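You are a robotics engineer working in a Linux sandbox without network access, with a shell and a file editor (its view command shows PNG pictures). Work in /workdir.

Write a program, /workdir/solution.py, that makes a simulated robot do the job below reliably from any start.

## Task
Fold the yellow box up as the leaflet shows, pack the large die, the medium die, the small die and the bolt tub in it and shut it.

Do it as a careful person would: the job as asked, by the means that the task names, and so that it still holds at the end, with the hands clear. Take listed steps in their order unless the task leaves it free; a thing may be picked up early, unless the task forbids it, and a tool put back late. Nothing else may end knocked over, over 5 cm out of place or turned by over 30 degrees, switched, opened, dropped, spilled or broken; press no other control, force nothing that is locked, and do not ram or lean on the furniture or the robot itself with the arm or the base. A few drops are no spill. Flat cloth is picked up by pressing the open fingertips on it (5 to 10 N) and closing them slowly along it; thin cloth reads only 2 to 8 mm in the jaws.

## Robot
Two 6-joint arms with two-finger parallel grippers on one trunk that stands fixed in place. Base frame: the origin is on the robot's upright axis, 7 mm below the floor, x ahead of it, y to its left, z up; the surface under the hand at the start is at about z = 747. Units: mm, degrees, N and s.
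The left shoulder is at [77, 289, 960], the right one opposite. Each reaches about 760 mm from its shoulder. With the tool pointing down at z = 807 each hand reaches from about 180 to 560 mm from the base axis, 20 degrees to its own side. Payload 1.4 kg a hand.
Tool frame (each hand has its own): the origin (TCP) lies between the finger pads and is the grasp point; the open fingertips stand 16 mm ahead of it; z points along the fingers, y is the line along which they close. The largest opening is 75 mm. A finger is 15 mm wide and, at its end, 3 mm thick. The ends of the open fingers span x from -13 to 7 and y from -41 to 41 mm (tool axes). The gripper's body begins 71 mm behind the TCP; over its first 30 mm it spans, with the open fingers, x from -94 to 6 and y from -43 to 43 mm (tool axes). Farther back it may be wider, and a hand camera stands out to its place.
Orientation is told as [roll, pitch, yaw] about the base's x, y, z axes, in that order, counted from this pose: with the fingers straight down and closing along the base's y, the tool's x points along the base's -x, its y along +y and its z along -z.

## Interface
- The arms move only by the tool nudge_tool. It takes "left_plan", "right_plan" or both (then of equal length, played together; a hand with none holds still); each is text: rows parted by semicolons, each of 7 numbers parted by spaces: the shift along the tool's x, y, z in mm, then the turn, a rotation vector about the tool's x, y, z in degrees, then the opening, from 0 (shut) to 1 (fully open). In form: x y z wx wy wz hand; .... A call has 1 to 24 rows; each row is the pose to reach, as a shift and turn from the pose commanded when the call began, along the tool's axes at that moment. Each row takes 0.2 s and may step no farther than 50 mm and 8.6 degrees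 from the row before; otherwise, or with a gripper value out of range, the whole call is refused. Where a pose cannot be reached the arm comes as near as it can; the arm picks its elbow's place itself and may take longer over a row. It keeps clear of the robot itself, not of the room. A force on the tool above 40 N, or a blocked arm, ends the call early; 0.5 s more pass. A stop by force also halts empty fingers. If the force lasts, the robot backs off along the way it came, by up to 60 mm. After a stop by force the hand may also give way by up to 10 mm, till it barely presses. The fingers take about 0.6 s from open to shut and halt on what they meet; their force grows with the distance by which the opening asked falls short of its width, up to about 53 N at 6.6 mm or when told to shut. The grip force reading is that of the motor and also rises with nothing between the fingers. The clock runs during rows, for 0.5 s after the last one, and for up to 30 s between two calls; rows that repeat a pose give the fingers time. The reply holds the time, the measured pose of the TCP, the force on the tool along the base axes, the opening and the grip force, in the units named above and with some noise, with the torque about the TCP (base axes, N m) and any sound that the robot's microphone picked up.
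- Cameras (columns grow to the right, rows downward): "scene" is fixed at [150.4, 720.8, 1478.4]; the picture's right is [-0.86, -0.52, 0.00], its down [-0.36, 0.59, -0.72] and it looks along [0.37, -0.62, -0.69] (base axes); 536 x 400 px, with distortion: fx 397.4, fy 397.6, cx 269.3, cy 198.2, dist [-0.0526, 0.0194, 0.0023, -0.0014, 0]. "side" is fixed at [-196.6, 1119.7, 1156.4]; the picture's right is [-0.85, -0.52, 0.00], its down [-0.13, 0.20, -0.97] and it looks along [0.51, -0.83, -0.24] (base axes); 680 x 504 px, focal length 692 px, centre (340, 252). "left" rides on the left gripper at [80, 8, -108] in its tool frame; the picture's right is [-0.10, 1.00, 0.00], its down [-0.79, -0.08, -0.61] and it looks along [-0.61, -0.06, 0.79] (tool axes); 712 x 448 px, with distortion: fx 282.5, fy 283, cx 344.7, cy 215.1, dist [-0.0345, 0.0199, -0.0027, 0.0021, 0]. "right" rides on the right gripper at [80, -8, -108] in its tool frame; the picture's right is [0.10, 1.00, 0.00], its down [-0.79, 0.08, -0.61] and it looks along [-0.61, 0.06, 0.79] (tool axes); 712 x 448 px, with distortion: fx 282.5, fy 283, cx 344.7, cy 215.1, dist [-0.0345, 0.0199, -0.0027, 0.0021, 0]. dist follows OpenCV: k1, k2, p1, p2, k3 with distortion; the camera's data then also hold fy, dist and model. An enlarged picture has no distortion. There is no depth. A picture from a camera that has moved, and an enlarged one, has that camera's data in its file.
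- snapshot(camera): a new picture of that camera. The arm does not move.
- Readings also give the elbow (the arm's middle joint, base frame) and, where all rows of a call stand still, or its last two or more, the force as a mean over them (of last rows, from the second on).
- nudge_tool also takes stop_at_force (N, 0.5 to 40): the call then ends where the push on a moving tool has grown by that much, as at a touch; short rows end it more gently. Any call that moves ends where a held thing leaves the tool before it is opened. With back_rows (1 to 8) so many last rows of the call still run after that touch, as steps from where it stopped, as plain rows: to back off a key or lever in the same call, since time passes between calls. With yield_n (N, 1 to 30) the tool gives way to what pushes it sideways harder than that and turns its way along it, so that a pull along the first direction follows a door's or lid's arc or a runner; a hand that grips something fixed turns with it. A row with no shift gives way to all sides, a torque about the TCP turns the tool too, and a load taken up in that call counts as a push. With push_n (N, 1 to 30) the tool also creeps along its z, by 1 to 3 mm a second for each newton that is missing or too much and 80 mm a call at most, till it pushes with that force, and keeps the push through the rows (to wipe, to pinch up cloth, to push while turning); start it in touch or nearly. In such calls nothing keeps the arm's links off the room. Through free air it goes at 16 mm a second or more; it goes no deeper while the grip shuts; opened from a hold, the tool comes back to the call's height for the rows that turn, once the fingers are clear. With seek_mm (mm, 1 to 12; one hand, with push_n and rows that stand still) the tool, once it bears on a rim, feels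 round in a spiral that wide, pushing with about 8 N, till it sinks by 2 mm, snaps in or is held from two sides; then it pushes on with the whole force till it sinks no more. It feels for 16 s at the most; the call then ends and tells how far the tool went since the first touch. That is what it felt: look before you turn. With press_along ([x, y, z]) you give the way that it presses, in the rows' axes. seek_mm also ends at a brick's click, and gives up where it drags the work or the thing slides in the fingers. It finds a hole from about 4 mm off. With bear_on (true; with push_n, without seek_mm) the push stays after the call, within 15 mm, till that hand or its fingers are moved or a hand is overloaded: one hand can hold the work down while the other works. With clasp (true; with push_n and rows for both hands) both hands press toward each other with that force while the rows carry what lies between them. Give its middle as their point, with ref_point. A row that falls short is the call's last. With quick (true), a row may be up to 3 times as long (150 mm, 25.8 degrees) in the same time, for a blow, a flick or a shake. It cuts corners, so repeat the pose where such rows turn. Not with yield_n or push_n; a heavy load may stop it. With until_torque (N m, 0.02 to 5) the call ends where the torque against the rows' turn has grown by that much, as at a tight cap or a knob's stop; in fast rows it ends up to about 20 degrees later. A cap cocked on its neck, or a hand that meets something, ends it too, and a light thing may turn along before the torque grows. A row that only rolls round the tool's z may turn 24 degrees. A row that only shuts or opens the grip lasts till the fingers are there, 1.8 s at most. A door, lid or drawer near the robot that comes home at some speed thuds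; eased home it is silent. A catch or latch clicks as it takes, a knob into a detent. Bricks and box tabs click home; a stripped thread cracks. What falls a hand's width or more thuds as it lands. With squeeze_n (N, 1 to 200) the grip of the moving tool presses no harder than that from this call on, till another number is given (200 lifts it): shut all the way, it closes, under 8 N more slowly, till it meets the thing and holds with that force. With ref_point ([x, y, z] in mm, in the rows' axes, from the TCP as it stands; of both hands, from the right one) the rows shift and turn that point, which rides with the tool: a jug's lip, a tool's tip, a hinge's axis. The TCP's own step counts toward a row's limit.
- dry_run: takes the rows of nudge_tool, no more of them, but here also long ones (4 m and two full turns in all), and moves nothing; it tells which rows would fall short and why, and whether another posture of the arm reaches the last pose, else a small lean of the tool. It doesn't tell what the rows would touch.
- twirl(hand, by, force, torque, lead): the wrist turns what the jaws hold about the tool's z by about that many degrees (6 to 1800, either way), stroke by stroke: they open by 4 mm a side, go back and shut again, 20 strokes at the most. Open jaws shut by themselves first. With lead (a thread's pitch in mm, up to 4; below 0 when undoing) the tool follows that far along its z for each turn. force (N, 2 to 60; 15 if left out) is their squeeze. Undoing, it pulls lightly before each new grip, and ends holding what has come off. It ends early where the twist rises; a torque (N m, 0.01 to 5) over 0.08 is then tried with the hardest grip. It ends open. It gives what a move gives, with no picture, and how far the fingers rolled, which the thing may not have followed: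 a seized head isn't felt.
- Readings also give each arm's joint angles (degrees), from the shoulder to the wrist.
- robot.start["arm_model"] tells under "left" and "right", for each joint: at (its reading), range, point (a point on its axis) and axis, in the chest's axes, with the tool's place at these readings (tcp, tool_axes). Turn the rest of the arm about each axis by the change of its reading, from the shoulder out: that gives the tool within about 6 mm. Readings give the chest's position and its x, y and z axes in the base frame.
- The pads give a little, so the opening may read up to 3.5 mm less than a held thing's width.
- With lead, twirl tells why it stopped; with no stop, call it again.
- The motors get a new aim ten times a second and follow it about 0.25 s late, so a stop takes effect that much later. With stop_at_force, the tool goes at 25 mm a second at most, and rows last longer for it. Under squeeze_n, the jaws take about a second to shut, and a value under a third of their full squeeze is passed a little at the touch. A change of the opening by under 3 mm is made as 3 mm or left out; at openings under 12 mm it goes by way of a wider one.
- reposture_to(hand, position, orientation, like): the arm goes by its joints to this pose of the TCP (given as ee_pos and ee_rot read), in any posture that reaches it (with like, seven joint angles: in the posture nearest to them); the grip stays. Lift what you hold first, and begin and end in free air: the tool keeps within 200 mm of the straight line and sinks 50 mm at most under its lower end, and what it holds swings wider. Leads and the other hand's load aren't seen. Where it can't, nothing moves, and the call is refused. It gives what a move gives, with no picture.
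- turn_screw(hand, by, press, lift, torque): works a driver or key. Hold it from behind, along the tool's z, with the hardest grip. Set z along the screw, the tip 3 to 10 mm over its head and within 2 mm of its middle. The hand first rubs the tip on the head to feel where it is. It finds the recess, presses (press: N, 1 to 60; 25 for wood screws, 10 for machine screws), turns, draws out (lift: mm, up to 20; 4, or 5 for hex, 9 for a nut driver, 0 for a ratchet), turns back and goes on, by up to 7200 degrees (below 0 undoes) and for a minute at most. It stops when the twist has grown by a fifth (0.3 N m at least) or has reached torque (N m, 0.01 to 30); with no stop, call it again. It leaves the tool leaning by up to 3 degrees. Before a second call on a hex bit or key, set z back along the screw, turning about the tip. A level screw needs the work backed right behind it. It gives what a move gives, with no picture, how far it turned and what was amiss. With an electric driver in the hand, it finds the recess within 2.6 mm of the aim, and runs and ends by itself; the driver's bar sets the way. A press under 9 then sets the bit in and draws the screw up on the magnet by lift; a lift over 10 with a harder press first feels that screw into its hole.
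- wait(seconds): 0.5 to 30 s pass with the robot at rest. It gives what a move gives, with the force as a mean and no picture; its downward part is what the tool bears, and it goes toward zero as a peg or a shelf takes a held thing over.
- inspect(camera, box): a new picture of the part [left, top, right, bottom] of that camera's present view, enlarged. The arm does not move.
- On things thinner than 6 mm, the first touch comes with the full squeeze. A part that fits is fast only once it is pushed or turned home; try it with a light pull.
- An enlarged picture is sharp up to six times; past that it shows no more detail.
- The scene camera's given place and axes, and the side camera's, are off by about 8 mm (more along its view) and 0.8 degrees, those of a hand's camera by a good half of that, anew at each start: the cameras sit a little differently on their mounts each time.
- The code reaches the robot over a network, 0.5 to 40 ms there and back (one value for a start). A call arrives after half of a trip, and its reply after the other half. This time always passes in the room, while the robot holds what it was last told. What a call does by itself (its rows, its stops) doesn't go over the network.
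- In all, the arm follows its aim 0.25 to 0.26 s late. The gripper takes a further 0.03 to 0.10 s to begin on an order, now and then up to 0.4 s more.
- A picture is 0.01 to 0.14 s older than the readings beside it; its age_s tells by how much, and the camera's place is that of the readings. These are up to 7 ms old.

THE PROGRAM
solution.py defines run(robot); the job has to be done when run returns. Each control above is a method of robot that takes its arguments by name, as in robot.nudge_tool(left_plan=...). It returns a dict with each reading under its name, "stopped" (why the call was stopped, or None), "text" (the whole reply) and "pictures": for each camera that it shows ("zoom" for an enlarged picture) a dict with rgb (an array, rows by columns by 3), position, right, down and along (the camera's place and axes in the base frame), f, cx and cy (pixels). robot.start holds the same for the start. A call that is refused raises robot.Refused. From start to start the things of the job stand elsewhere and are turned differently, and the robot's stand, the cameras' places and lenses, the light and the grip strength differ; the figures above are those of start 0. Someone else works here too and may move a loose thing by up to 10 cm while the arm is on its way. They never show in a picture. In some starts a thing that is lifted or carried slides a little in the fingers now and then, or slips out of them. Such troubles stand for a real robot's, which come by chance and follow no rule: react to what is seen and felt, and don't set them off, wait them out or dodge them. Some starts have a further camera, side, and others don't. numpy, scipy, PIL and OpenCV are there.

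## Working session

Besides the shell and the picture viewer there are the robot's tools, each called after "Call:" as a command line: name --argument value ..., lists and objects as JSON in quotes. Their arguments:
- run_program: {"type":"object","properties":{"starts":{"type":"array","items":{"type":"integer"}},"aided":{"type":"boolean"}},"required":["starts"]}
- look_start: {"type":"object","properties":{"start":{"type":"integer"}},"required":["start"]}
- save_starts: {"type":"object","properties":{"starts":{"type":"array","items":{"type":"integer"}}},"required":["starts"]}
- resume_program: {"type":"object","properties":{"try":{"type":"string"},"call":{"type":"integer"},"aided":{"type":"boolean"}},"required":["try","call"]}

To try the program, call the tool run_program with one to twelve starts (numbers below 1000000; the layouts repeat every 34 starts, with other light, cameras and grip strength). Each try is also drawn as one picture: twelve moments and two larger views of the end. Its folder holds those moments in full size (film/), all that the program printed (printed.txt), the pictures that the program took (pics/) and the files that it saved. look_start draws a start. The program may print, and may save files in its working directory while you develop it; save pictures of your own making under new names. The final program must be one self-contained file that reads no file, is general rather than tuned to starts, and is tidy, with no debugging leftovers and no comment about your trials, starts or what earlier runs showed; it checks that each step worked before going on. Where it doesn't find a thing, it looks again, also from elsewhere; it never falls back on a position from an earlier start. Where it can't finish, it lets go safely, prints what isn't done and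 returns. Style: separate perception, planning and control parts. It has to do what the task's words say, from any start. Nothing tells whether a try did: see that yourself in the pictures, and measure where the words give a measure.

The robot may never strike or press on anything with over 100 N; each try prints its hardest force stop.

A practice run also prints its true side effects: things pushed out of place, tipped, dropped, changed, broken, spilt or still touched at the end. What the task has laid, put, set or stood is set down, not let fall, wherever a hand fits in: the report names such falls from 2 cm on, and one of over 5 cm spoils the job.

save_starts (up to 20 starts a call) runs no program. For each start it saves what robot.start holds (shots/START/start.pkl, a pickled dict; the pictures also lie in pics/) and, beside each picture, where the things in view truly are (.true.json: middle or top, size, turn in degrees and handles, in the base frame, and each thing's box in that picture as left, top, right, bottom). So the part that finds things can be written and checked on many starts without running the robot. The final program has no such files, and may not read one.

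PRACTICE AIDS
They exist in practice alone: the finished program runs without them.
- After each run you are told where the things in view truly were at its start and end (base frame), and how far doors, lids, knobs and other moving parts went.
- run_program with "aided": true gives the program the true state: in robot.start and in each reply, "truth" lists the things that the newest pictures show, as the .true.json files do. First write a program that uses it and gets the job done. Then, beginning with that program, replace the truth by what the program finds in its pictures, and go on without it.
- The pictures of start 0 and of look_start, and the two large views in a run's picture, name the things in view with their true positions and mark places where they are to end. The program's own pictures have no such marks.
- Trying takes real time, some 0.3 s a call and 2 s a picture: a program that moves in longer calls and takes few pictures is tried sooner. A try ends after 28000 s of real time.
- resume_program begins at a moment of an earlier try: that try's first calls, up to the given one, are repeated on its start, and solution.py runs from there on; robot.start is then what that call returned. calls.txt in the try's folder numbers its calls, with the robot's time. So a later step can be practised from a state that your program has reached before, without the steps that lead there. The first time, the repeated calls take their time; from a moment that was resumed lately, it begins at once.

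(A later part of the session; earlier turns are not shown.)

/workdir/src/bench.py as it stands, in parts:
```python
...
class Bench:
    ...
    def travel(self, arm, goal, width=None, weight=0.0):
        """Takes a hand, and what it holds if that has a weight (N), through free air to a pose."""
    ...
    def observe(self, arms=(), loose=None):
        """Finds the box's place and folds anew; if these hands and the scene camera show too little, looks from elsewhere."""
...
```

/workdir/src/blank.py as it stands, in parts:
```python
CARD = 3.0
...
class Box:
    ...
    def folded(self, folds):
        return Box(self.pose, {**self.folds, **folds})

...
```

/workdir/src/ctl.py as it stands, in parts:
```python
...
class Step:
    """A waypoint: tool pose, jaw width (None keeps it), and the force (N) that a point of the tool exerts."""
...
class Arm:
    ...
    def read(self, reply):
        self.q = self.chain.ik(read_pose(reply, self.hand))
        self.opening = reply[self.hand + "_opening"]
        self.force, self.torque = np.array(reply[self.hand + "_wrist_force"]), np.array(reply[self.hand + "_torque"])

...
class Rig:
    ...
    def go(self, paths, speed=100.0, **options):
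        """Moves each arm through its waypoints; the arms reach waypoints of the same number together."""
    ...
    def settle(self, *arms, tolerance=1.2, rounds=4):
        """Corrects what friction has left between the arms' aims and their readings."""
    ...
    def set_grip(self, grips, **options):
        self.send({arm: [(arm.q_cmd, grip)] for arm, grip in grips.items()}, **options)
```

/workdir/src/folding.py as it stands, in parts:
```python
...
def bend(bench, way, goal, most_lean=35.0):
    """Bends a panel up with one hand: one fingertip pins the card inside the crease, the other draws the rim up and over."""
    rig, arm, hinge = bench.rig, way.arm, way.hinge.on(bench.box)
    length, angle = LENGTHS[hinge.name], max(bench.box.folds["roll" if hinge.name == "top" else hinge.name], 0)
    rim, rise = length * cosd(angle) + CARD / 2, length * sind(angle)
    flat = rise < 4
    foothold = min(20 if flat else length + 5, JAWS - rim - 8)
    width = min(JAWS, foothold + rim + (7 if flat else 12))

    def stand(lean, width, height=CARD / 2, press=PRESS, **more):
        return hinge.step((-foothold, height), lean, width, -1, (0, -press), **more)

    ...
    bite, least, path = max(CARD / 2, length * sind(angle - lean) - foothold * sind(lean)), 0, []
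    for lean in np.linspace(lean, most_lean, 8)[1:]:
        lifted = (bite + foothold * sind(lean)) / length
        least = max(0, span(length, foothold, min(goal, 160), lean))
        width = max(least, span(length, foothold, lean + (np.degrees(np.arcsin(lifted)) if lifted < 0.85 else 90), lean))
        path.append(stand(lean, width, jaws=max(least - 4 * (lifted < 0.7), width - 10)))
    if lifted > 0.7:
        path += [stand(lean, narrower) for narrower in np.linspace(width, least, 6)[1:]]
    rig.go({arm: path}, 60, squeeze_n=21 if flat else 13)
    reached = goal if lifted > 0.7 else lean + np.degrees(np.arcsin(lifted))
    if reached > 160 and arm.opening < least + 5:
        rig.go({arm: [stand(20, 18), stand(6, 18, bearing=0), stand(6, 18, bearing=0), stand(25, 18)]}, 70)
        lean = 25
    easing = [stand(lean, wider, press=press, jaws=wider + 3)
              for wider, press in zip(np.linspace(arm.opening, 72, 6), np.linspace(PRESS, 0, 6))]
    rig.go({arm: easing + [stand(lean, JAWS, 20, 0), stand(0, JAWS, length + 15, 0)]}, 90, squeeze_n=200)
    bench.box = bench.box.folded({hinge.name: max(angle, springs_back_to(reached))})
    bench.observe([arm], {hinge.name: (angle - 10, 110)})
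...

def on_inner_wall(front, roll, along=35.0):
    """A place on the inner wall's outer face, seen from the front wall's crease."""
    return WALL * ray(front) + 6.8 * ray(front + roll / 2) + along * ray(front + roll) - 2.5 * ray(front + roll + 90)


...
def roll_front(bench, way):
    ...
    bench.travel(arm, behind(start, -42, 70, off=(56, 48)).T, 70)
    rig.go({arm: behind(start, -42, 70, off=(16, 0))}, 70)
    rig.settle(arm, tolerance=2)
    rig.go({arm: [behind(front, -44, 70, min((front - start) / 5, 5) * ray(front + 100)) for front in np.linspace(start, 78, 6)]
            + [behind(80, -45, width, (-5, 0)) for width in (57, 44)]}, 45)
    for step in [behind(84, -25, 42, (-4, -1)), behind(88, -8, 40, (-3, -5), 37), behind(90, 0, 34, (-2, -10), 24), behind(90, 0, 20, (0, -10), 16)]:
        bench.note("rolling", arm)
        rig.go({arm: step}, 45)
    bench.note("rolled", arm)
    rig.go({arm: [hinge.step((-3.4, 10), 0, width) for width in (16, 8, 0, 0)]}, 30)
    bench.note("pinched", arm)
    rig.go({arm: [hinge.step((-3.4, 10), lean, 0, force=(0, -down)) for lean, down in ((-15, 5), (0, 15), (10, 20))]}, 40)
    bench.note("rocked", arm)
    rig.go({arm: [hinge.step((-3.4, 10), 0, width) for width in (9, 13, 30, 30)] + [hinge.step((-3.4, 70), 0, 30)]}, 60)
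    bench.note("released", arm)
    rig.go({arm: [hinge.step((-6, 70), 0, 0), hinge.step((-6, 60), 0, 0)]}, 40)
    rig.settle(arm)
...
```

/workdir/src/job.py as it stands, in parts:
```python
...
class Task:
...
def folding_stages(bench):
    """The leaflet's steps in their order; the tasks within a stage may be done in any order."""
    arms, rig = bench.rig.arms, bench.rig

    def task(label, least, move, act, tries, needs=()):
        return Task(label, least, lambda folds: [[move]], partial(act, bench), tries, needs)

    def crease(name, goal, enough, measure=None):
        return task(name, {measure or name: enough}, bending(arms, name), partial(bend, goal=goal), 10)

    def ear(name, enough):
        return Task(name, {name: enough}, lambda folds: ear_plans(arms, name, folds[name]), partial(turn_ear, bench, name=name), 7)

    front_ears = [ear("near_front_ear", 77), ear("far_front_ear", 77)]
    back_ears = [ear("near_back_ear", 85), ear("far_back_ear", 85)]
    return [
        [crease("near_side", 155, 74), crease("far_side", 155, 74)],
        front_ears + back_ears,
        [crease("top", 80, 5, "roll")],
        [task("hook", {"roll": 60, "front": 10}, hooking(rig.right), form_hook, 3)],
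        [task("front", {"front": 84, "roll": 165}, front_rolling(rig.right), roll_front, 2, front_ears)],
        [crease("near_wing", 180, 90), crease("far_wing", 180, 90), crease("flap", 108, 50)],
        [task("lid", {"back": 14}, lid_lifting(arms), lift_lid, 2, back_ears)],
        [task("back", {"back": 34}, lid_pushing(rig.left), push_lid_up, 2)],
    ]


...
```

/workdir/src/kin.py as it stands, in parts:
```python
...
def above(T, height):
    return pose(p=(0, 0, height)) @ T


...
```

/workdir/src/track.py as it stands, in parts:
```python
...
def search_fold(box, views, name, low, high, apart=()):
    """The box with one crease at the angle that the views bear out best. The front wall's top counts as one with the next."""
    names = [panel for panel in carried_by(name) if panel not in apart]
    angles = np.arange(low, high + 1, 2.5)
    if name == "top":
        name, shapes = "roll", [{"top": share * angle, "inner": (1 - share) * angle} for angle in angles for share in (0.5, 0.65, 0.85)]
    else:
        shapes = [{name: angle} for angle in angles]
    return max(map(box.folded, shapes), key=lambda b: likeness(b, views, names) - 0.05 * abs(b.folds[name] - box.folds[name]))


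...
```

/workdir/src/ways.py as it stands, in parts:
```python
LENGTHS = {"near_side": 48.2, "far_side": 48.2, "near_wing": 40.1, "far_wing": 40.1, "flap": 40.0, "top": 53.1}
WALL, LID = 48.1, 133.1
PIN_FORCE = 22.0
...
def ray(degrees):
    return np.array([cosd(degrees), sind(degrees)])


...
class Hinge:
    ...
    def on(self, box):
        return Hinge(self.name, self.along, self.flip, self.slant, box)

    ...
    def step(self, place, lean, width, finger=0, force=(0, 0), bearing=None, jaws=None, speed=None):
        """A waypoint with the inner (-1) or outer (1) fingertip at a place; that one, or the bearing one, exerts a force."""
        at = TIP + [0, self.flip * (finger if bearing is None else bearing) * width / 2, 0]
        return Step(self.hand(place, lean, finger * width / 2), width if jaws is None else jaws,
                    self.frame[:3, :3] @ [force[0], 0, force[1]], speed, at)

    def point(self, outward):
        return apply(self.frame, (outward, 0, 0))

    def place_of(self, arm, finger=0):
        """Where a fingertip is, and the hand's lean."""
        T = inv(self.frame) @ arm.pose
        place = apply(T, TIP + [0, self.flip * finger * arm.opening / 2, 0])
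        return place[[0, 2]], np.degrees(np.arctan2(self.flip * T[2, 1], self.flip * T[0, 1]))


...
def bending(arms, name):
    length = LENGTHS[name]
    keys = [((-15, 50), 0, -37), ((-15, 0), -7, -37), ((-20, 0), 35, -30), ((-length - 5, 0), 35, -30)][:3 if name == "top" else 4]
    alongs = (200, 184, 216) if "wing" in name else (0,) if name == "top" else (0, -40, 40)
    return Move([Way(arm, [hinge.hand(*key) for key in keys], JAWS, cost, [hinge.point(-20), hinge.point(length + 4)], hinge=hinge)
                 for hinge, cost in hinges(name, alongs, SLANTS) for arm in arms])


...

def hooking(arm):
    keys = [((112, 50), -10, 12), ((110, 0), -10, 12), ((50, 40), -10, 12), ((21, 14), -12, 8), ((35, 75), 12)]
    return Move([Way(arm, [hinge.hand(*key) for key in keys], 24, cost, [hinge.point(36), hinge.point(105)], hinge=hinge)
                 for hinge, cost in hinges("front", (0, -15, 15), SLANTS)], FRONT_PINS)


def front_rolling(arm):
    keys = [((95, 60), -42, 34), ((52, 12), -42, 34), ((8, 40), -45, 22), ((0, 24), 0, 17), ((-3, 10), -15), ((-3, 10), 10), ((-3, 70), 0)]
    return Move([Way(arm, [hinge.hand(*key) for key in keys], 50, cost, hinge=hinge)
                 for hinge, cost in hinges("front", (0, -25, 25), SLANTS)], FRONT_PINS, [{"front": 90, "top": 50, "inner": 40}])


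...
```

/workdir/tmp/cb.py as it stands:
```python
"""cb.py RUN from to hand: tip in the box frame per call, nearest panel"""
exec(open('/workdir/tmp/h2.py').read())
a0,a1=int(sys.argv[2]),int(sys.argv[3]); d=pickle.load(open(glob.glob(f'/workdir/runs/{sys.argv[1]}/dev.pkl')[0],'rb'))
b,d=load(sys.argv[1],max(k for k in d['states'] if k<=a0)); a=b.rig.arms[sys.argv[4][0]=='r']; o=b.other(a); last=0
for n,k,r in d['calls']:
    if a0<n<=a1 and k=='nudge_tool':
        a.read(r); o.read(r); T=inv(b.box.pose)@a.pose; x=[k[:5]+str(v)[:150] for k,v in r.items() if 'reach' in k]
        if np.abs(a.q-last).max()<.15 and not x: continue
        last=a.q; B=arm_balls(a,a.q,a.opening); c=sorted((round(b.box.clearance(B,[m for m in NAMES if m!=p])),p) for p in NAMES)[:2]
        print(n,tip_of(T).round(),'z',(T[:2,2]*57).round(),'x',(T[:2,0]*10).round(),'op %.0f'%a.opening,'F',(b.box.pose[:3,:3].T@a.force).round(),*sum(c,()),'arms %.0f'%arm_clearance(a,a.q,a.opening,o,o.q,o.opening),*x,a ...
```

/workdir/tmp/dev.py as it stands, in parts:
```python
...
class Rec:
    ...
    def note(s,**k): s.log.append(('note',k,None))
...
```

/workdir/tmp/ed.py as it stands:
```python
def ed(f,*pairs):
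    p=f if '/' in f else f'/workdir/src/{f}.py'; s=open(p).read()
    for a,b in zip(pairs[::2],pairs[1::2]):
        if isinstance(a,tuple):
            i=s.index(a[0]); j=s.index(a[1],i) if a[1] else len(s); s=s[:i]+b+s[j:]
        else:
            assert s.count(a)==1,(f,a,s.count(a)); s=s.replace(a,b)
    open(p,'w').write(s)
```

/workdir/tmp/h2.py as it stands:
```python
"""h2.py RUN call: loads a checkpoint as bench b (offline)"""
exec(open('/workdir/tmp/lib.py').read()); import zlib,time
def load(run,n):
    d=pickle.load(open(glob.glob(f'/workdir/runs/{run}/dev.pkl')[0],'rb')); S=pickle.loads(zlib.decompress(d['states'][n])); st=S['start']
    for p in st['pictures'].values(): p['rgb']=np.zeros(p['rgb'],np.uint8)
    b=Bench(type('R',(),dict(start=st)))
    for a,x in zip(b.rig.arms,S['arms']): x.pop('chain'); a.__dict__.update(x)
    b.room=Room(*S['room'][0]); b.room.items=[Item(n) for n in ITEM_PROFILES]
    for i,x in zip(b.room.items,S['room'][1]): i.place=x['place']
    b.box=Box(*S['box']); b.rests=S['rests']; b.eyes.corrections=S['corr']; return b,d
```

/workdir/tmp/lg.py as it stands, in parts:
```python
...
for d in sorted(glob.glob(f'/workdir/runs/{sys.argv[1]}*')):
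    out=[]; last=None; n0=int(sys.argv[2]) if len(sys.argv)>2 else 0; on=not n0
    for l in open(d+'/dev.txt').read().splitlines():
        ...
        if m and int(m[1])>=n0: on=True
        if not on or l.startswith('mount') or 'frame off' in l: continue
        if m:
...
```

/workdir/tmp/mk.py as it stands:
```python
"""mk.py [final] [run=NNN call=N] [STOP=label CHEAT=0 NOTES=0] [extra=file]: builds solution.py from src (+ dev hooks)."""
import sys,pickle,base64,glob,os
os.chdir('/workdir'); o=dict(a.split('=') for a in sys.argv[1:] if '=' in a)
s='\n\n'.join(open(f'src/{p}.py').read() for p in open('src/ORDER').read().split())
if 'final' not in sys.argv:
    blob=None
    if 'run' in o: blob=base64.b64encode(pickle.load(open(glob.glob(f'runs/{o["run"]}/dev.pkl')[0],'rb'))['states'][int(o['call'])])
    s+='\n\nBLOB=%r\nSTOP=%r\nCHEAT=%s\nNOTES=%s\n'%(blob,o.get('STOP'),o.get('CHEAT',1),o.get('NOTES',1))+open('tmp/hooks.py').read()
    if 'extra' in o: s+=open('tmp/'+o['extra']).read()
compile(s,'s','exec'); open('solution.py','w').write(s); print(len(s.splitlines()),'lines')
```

```bash
cd /workdir; sed -i "s/if not on or l.startswith('mount')/if not on or (not any('#' in o[:3] for o in out) and l.startswith(('   find','survey')) and not n0 and 'v' not in sys.argv) or 'left the tool' in l or l.startswith('mount')/; s/n0=int(sys.argv\[2\]) if len(sys.argv)>2 else 0/n0=int(sys.argv[2]) if len(sys.argv)>2 and sys.argv[2]!='v' else 0/" tmp/lg.py; python tmp/lg.py 104
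```

```text
== 104_start10 
#55 near_side l:
   [68]  stopped in row 11 (left hand): the force on the tool passed its limit 
PRINT #68 Trying again: stopped in row 11 (left hand): the force on the tool passed its limit at 40 N (the readings are from after the stop); the commanded pose is now th
#74 near_side l: 24 32 61 75
#122 far_side l: 6 22 31 59 76
#184 near_front_ear r:  [#190 moved 6/2] 87
#201 near_back_ear l: 91
#217 far_back_ear l: 77 92
#252 carry r to (370,80,-20)  [#265 moved 5/0]
#265 far_front_ear r: 66
   [292]  stopped in row 10 (right hand): the force on the tool passed its limit
PRINT #292 Trying again: stopped in row 10 (right hand): the force on the tool passed its limit at 40 N (the readings are from after the stop); the commanded pose is now 
#298 far_front_ear l:  [#308 moved 10/1] 82 [#318 moved 15/5]
#319 top l: 3 4 7
#366 hook r:
   upright#380 tip [  -1.8 -146.9   32.7] dev [ -1.8 -31.8  -4.9] op 24.8 top=27 inner=14 fbe=91
   over#382 tip [  -5.5 -159.3    2.8] dev [ -5.5 -75.1 -14.5] op 14.4 inner=-1 fbe=91
   back#384 tip [  -0.2 -126.6   34.5] dev [-0.2 -2.2 -0.8] op 24.1 top=7 inner=-1 fbe=91
   raised#386 tip [   0.2 -126.5   34.6] dev [ 0.2 -2.1 -0.7] op 0.4 top=7 inner=-1 fbe=91 0,6
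#392 hook r:
   upright#405 tip [  -3.  -144.7   35.3] dev [ -3.  -29.6  -2.2] op 24.8 top=30 inner=14
   over#407 tip [  -5.1 -154.9   14.6] dev [ -5.1 -70.7  -2.7] op 21.1 top=17 inner=13
   back#409 tip [  -4.5 -151.1   31.3] dev [ -4.5 -26.7  -4. ] op 24.1 front=8 top=22 inner=7
   raised#412 tip [ -3.4 -97.1  81. ] dev [-3.4  0.9  7.2] op 2.2 front=46 top=34 inner=23 20,36
#418 hook r:
   upright#429 tip [  -0.7 -110.2   40.7] dev [-0.7  4.9  3.1] op 24.4 front=22 top=36 inner=24 fbe=91
   over#431 tip [  -3.5 -110.5   11.7] dev [ -3.5 -26.3  -5.6] op 17.8 top=47 inner=19 fbe=91
   back#433 tip [  -1.8 -131.3   33. ] dev [-1.7 -6.9 -2.4] op 24.1 top=27 inner=19 fbe=91
   raised#436 tip [ -0.9 -93.4  75.9] dev [-0.9  4.5  2. ] op 2.2 front=55 top=25 inner=15 back=6 fbe=91 25,38
PRINT #442 Not done: the hook does not fold
END #448 t=777 wall 741
== 104_start2 
#57 near_side r: 0 1 20 31 67 78
#135 far_side r: 18 29 64 75
#183 near_back_ear l: 91
#200 near_front_ear r: 50 87
#239 carry l to (370,100,-20)
#247 far_back_ear l: 82 [#265 moved 7/2] 90
#282 far_front_ear r: 64 84 [#321 moved 10/4]
#322 top l: 2 2 2 4 4 4 4 4 4 3
#470 hook r:
   upright#484 tip [  -1.5 -149.2   31.1] dev [ -1.5 -34.1  -6.5] op 25.1 front=5 top=13 inner=12
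   over#486 tip [  -4.  -136.1    3.4] dev [ -4.1 -51.9 -13.9] op 15.0 top=-0 inner=0
   back#488 tip [  -0.5 -123.5   36.1] dev [-0.5  0.9  0.8] op 24.5 top=-0 inner=0
   raised#490 tip [  -0.3 -123.6   36. ] dev [-0.3  0.8  0.7] op 0.0 top=-0 inner=0 -1,3
#496 hook r:
   upright#509 tip [  -0.2 -147.9   33.5] dev [ -0.3 -32.7  -4.1] op 24.9 front=4 top=15 inner=15
   over#511 tip [  2.2 -85.9   5.2] dev [  2.1  -1.7 -12.1] op 15.7 ffe=88
   back#513 tip [  -1.  -125.6   34.9] dev [-1.  -1.2 -0.4] op 24.5 
   raised#515 tip [  -0.7 -124.8   35.5] dev [-0.8 -0.4  0.2] op 0.0  -1,4
#521 hook r:
   upright#533 tip [  -0.5 -149.    32.1] dev [ -0.5 -33.9  -5.5] op 25.1 front=6 top=13 inner=12
   over#535 tip [  -3.5 -131.     3.3] dev [ -3.5 -46.7 -14. ] op 16.2 inner=0
   back#537 tip [  -1.1 -125.    35.5] dev [-1.1 -0.6  0.1] op 24.2 inner=0
   raised#539 tip [  -0.4 -125.4   35.2] dev [-0.4 -1.  -0.1] op 0.0 inner=0 -2,3
PRINT #545 Not done: the hook does not fold
END #551 t=929 wall 853
== 104_start21 
#59 near_side l: 18 29 55 73 78
#120 far_side l: 5 20 29 39 70 79
#199 far_back_ear l: 86
#221 near_front_ear r: 87
#240 near_back_ear l: 91
#256 carry r to (370,120,-20)
#269 far_front_ear r: 65 80 [#304 moved 4/1]
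#305 top l: 3 6 [#334 moved 5/1]
#334 hook r:
   upright#347 tip [   0.1 -109.1   45.7] dev [0.1 6.1 8.1] op 24.2 front=6 top=72 inner=13 fbe=86
   over#349 tip [ -1.6 -77.6  12.4] dev [-1.6  6.6 -4.9] op 16.9 top=157 inner=10 nfe=101 ffe=102 fbe=86
   back#351 tip [  -2.3 -129.7   35.3] dev [-2.3 -5.3 -0. ] op 24.0 top=100 fbe=86
   raised#353 tip [  -2.3 -129.9   35.3] dev [-2.3 -5.5  0. ] op 0.0 top=87 inner=2 fbe=86 0,70
#359 hook r:
   upright#371 tip [ -0.2 -96.7  41.1] dev [-0.2 18.4  3.5] op 24.2 front=6 top=104 inner=2
   over#373 tip [ -0.4 -75.6  12.8] dev [-0.4  8.6 -4.5] op 15.0 top=157 nfe=102 ffe=102
   back#375 tip [  -1.3 -126.    34.9] dev [-1.3 -1.5 -0.4] op 23.8 top=88 inner=2
   raised#378 tip [   1.  -103.4   77.3] dev [ 1.  -5.4  3.5] op 2.4 front=15 top=81 inner=-1 back=9 1,90
#384 hook r:
   upright#398 tip [  1.9 -99.   43.7] dev [ 1.9 16.2  6.1] op 23.5 front=4 top=101 inner=1
   over#400 tip [ -0.9 -75.2  12.8] dev [-0.9  9.  -4.5] op 17.4 top=157 inner=10 nfe=102 ffe=102
   back#402 tip [  -1.6 -126.4   34.5] dev [-1.6 -2.  -0.8] op 24.2 top=91 inner=1
   raised#405 tip [   0.7 -103.5   77.8] dev [ 0.8 -5.6  4. ] op 2.4 front=15 top=81 inner=-1 back=9 0,93
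PRINT #411 Not done: the hook does not fold
END #417 t=721 wall 682
== 104_start7 
#57 near_side l: 0 1 18 29 62 78
#139 far_side l: 4 20 31 60 77
#208 far_back_ear l: 83 [#226 moved 5/2]
#227 near_back_ear l: 91
#243 far_back_ear l: 93 [#260 moved 4/2]
#261 carry l to (385,140,0)
#274 near_front_ear l: 83 [#295 moved 9/4]
#296 far_front_ear l: 75 [#315 moved 18/6] 86
#338 top l: 5
#358 hook r:
   upright#375 tip [ -20.  -146.4   33.1] dev [ -5.  -31.3  -6.6] op 24.8 top=23 inner=15 fbe=92
   over#377 tip [ -21.6 -156.7   10.2] dev [ -6.6 -72.5  -9.1] op 21.5 inner=10 fbe=92
   back#379 tip [ -16.7 -128.3   36.4] dev [-1.7 -3.9 -1. ] op 24.1 top=8 fbe=92
   raised#381 tip [ -16.4 -128.3   36.5] dev [-1.4 -3.9 -0.9] op 0.0 top=8 fbe=92 -0,11
#387 hook r:
   upright#397 tip [ -19.9 -145.9   33.4] dev [ -4.9 -30.8  -6.3] op 24.8 top=24 inner=15 fbe=92
   over#399 tip [ -21.2 -156.7   10.4] dev [ -6.2 -72.5  -8.9] op 21.1 inner=10 fbe=92
   back#401 tip [ -20.7 -154.    30.6] dev [ -5.7 -29.6  -6.8] op 24.1 front=6 top=15 fbe=92
   raised#403 tip [ -18.7 -139.    34.3] dev [ -3.7 -14.6  -3.1] op 0.0 top=8 inner=2 fbe=92 -0,11
#409 hook r:
   upright#422 tip [ -20.5 -144.4   35.4] dev [ -5.5 -29.3  -4.3] op 24.8 top=26 inner=16 fbe=92
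   over#424 tip [ -21.6 -153.5   15.5] dev [ -6.6 -69.3  -3.9] op 21.5 top=13 inner=16 fbe=92
   back#426 tip [ -20.8 -150.7   30.6] dev [ -5.8 -26.3  -6.7] op 24.1 front=7 top=20 inner=10 fbe=92
   raised#429 tip [ -19.5 -104.9   85.2] dev [-4.5 -6.9  9.3] op 1.9 front=29 top=39 inner=31 back=4 fbe=92 12,38
PRINT #435 Not done: the hook does not fold
END #441 t=779 wall 726
```

```bash
cd /workdir
cat > tmp/e.py <<'E'
exec(open('tmp/ed.py').read())
ed('ways','''[:3 if name == "top" else 4]
    alongs = (200, 184, 216) if "wing" in name else (0,) if name == "top" else (0, -40, 40)''','''
    alongs = (200, 184, 216) if "wing" in name else (0, -40, 40)''',', "top": 53.1}','}','WALL, LID = 48.1, 133.1','WALL, TOP, INNER, LID = 48.1, 6.8, 46.3, 133.1',
'[((112, 50), -10, 12), ((110, 0), -10, 12), ((50, 40), -10, 12), ((21, 14), -12, 8), ((35, 75), 12)]','[((112, 50), -10, 12), ((110, 0), -10, 12), ((14, 90), -8, 12), ((52, 25), 3), ((45, 100), -5)]',
'[hinge.point(36), hinge.point(105)]','[hinge.point(0), hinge.point(105)]',
'[((95, 60), -42, 34), ((52, 12), -42, 34), ((8, 40), -45, 22), ((0, 24), 0, 17), ((-3, 10), -15), ((-3, 10), 10), ((-3, 70), 0)]','[((75, 95), -20, -31), ((-38, 62), -5, -31), ((-3, 10), -15), ((-3, 10), 10), ((-3, 70), 0)]',
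'{"front": 90, "top": 50, "inner": 40}','{"front": 90, "inner": 70}')
ed('folding','    rig.go({arm: path}, 60, squeeze_n=21 if flat else 13)\n','    rig.go({arm: path}, 60)\n','"roll" if hinge.name == "top" else hinge.name','hinge.name',
('def on_inner_wall','    bench.note("rolled"'),'''def on_inner_wall(front, top, inner, along):
    """A place on the inner wall, so far from its crease, seen from the front wall's crease."""
    return WALL * ray(front) + TOP * ray(front + top) + along * ray(front + top + inner)


def crease_front(bench, way):
    """A finger pad takes the front wall up by its rim; the jaws then hold the inner wall upright and lay the rest down again."""
    rig, arm, hinge = bench.rig, way.arm, way.hinge.on(bench.box)
    rim = on_inner_wall(*(max(bench.box.folds[name], 0) for name in ("front", "top", "inner")), INNER)
    flat = rim[1] < 9
    reach, start = np.linalg.norm(rim), np.degrees(np.arctan2(rim[1], rim[0])) * (not flat)

    def at_rim(angle, off=(0, 0), push=0.0, lift=0.0):
        place = (reach - np.interp(angle, [max(start, 40), 82], [0, reach - 78])) * ray(angle) + off - [0, 1.5 + 8 * (0 < start == angle)]
        return hinge.step(place, -9, 24, 1, lift * ray(angle + 90) - push * ray(angle))

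    def gripping(front, lean, force=0.0, width=0.0):
        return hinge.step(on_inner_wall(front, 0, 90 + lean - front, 23), lean, width, force=force * ray(front - 90))

    bench.travel(arm, at_rim(start, (10, 35)).T, 24)
    rig.go({arm: at_rim(start, (10, 8))})
    rig.settle(arm, tolerance=2, rounds=2)
    rig.go({arm: [at_rim(start, (10, 0))] + flat * [at_rim(0, (6, 0), 0, -2), at_rim(0, push=3, lift=-2), at_rim(0, push=11, lift=-2)]}, 25)
    rig.go({arm: [at_rim(angle, push=flat * np.interp(angle, [15, 70], [10, 1]), lift=min((angle - start) / 8, 2.5))
                  for angle in np.linspace(start, 82, 9)]}, 50)
    bench.note("upright", arm)
    rig.set_grip({arm: 0}, squeeze_n=45)
    if arm.opening > 0.8:
        rig.go({arm: [gripping(front, np.interp(front, [0, 82], [2, -8]), np.interp(front, [0, 65, 82], [12, 5, -2]))
                      for front in (82, 65, 48, 32, 16, 0, 0)]}, 45)
        bench.note("down", arm)
        rig.go({arm: [gripping(18, -3, 5), gripping(38, -10)]}, 60)
    rig.go({arm: [Step(arm.aim, width) for width in (10, 20, 30)] + [above(arm.aim, 38)]}, 70, squeeze_n=200)
    bench.box = bench.box.folded({"front": 38, "top": 0, "inner": 39})
    bench.observe([arm], {"front": (-3, 65), "top": (-5, 80)})


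def roll_front(bench, way):
    """One fingertip pushes the front wall up and the inner wall down over the ears; the jaws pinch it home and press its tabs in."""
    rig, arm, hinge = bench.rig, way.arm, way.hinge.on(bench.box)
    start = np.array([bench.box.folds[name] for name in ("front", "top", "inner")])

    def on_face(folds, lean, force=0.0, width=64, off=(0, 0)):
        normal = ray(sum(folds) + 90)
        return hinge.step(on_inner_wall(*folds, 34) - CARD * normal + off, lean, width, -1, force * ray(min(sum(folds) + 90, 268)))

    clear = 18 * ray(sum(start) - 90)
    bench.travel(arm, on_face(start, -20, off=clear + [8, 25]).T, 64)
    rig.go({arm: on_face(start, -20, off=clear)}, 70)
    rig.settle(arm, tolerance=2)
    upright = np.maximum(start, (91, 12, 66))
    rig.go({arm: [on_face(start + share * (upright - start), -20 + 15 * share, 6 * share) for share in np.linspace(0, 1, 6)]}, 45)
    bench.note("up", arm)
    rig.go({arm: on_face((91, 30, 72), 0, 8)}, 40)
    bench.note("level", arm)
    for force in (10, 15, 20, 25):
        rig.go({arm: on_face((90, 50, 73), 0, force, 52)}, 40)
        bench.note("rolling", arm)
        if hinge.place_of(arm, 1)[0][1] < 39:
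            break
    rig.go({arm: [on_face((90, 50, 73), 0, 10, 42), on_face((90, 66, 76), 0, 8, 32)]}, 30)
''')
ed('job','''        [crease("top", 80, 5, "roll")],
        [task("hook", {"roll": 60, "front": 10}, hooking(rig.right), form_hook, 3)],''','''        [task("inner", {"roll": 25, "front": 10}, front_creasing(rig.right), crease_front, 5, front_ears)],''',
'''enough, measure=None):
        return task(name, {measure or name: enough}''','''enough):
        return task(name, {name: enough}''')
ed('ways','def hooking','def front_creasing')
ed('track','(0.5, 0.65, 0.85)','(0.05, 0.3, 0.5, 0.8)')
E
python tmp/e.py; python tmp/cb.py 104_start10 62 68 l; python tmp/cb.py 104_start10 287 292 r; grep "^#2[6-9]" runs/104_start10/dev.txt; python tmp/mk.py run=104_start21 call=305
```

```text
63 [-112.   44.   -1.] z [ 2. -9.] x [ 0. 10.] op 75 F [ 1.  0. 28.] 65 back 65 far_back_ear arms 113 
64 [-111.   44.    0.] z [ 1. -9.] x [ 0. 10.] op 75 F [ 1. -1. 26.] 65 back 65 far_back_ear arms 112 
65 [-109.   43.   -0.] z [ 1. -9.] x [-0. 10.] op 75 F [-0. -0. 28.] 65 back 65 far_back_ear arms 111 
66 [-109.   43.   -0.] z [ 1. -9.] x [-0. 10.] op 75 F [-4.  1. 26.] 65 back 65 far_back_ear arms 111 
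67 [-106.   44.   -0.] z [ 1. -8.] x [ 0. 10.] op 64 F [-2. -0. 27.] 65 back 65 far_back_ear arms 109 
68 [-102.   41.   17.] z [-21.  -9.] x [-1. 10.] op 55 F [ 3. -1.  4.] 65 back 65 far_back_ear arms 102 
288 [   5. -159.   28.] z [-19.  33.] x [-7.  3.] op 0 F [ -1. -12.  23.] 65 back 65 far_back_ear arms 360 
289 [   5. -158.   27.] z [-19.  33.] x [-7.  3.] op 0 F [ -0. -15.  26.] 65 back 65 far_back_ear arms 360 
290 [   5. -157.   26.] z [-19.  33.] x [-7.  3.] op 0 F [  3. -15.  30.] 65 back 65 far_back_ear arms 359 
291 [   4. -156.   26.] z [-19.  33.] x [-7.  3.] op 0 F [  3. -15.  32.] 65 back 65 far_back_ear arms 358 
292 [   9. -151.   32.] z [-19.  34.] x [-7.  3.] op 0 F [0. 0. 3.] 63 far_front_ear 65 back arms 352 
#265 t=481/452 far_front_ear r (1, 0, 126) pin [  0. 225.] tilt 0
#285 t=521/497 far_front_ear l (1, 0, 164.0) pin [   0. -152.] tilt 40
#298 t=541/513 far_front_ear l (1, 0, 164.0) pin [   0. -152.] tilt 40
2366 lines
```

Call:
resume_program --try "104_start21" --call 305 --aided true

```text
start 21: the program ran to its end; ended at 557 s after 11 calls; force stops 0; side effects: die box is still touched; picture: runs/105_start21/film.png
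truly, at the start (base frame, mm): yellow box middle [431.0, 101.0, 747.0], turned 10.0 degrees; large die middle [468.0, -178.0, 762.0], turned -132.0 degrees; yellow box inside top [431.0, 102.0, 748.0], turned 10.0 degrees; medium die middle [274.0, -77.0, 760.0], turned 166.0 degrees; small die middle [359.0, -219.0, 759.0], turned 170.0 degrees; bolt tub middle [445.0, -95.0, 761.0], turned 6.0 degrees; yellow box left side middle [322.0, 82.0, 747.0], turned to 0.0 degrees (shut 90.0, open 0.0); yellow box left back ear middle [306.0, 176.0, 747.0], turned to 0.0 degrees (shut 90.0, open 0.0); yellow box left front ear middle [339.0, -14.0, 747.0], turned to -0.0 degrees (shut 90.0, open 0.0); yellow box back wall middle [415.0, 195.0, 747.0], turned to -0.0 degrees (shut 90.0, open 0.0); yellow box front wall middle [448.0, 6.0, 747.0], turned to -0.0 degrees (shut 90.0, open 0.0); yellow box wall top middle [452.0, -21.0, 747.0], turned to -0.0 degrees (shut 90.0, open 0.0); yellow box left lid wing middle [300.0, 270.0, 747.0], turned to 0.0 degrees (shut 90.0, open 0.0); yellow box inner wall middle [457.0, -47.0, 747.0], turned to 0.0 degrees (shut 90.0, open 0.0); yellow box lid middle [399.0, 284.0, 747.0], turned to -0.0 degrees (shut 90.0, open 0.0); yellow box right side middle [540.0, 120.0, 747.0], turned to 0.0 degrees (shut 90.0, open 0.0)
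truly, at the end (base frame, mm): yellow box middle [388.0, 118.0, 747.0], turned -21.0 degrees; large die middle [468.0, -178.0, 762.0], turned -132.0 degrees; yellow box inside top [389.0, 119.0, 748.0], turned -21.0 degrees; medium die middle [274.0, -77.0, 760.0], turned 166.0 degrees; small die middle [359.0, -219.0, 759.0], turned 170.0 degrees; bolt tub middle [410.0, -183.0, 761.0], turned 4.0 degrees; yellow box inner wall middle [335.0, -23.0, 747.0], turned to 0.1 degrees (shut 90.0, open 0.0); yellow box back wall middle [422.0, 207.0, 747.0], turned to 0.0 degrees (shut 90.0, open 0.0); yellow box wall top middle [345.0, 3.0, 747.0], turned to -0.1 degrees (shut 90.0, open 0.0); yellow box right back ear middle [475.0, 160.0, 777.0], turned to 86.1 degrees (shut 90.0, open 0.0); yellow box left back ear middle [351.0, 204.0, 776.0], turned to 90.6 degrees (shut 90.0, open 0.0); yellow box front wall middle [354.0, 28.0, 747.0], turned to 0.0 degrees (shut 90.0, open 0.0); yellow box right side middle [475.0, 85.0, 770.0], turned to 76.0 degrees (shut 90.0, open 0.0); yellow box left side middle [302.0, 150.0, 770.0], turned to 76.9 degrees (shut 90.0, open 0.0); yellow box right front ear middle [423.0, 28.0, 777.0], turned to 83.5 degrees (shut 90.0, open 0.0); yellow box lid middle [455.0, 292.0, 747.0], turned to 0.0 degrees (shut 90.0, open 0.0)
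truly, parts that move: yellow box left side turns from 90 (shut) to 0 (open) degrees: 0 at the start, 0 to 138.7 on the way, 76.9 at the end; yellow box left back ear turns from 90 (shut) to 0 (open) degrees: 0 at the start, -8.2 to 164.8 on the way, 90.6 at the end; yellow box left front ear turns from 90 (shut) to 0 (open) degrees: -0 at the start, -8.2 to 163.9 on the way, 86.2 at the end; yellow box back wall turns from 90 (shut) to 0 (open) degrees: -0 at the start, -1.2 to 0.6 on the way, 0 at the end; yellow box front wall turns from 90 (shut) to 0 (open) degrees: -0 at the start, -2.1 to 10.4 on the way, 0 at the end; yellow box wall top turns from 90 (shut) to 0 (open) degrees: -0 at the start, -0.3 to 0.5 on the way, -0.1 at the end; yellow box left lid wing turns from 90 (shut) to 0 (open) degrees: 0 at the start, 0 to 0 on the way, 0 at the end; yellow box inner wall turns from 90 (shut) to 0 (open) degrees: 0 at the start, 0 to 1.1 on the way, 0.1 at the end
CRASH  flat * [at_rim(0, (6, 0), 0, -2), at_rim(0, push=3, lift=-2), at_rim(0, push=11, lift=-2)]}, 25)
                                            ~~~~~^~~~~~~~~~~~~~~~~~~~~~~~~~~~~~~~~~~~~~~~~~~~~~~~~~~~~~~~~~~~~~~~~~~~~~~~~~~~~~~~~~~~~
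TypeError: can't multiply sequence by non-int of type 'numpy.bool'
```

```bash
cd /workdir; python tmp/lg.py 105
```

```text
== 105_start21 
#307 inner r:
            ~^^^^^^^^^^^^
  File "solution.py", line 2339, in _
    return old(b,stage,later)
  File "solution.py", line 2169, in fold_next
    perform(bench, left[easiest[0]], *easiest[1:])
    ~~~~~~~^^^^^^^^^^^^^^^^^^^^^^^^^^^^^^^^^^^^^^^
  File "solution.py", line 2267, in <lambda>
    new=lambda *a,**k:f(old,*a,**k)
                      ~^^^^^^^^^^^^
  File "solution.py", line 2351, in _
    return old(b,task,way,pin)
  File "solution.py", line 2119, in perform
    task.act(way)
    ~~~~~~~~^^^^^
  File "solution.py", line 1843, in crease_front
    rig.go({arm: [at_rim(start, (10, 0))] + flat * [at_rim(0, (6, 0), 0, -2), at_rim(0, push=3, lift=-2), at_rim(0, push=11, lift=-2)]}, 25)
                                            ~~~~~^~~~~~~~~~~~~~~~~~~~~~~~~~~~~~~~~~~~~~~~~~~~~~~~~~~~~~~~~~~~~~~~~~~~~~~~~~~~~~~~~~~~~
TypeError: can't multiply sequence by non-int of type 'numpy.bool'

END #316 t=557 wall 439
```

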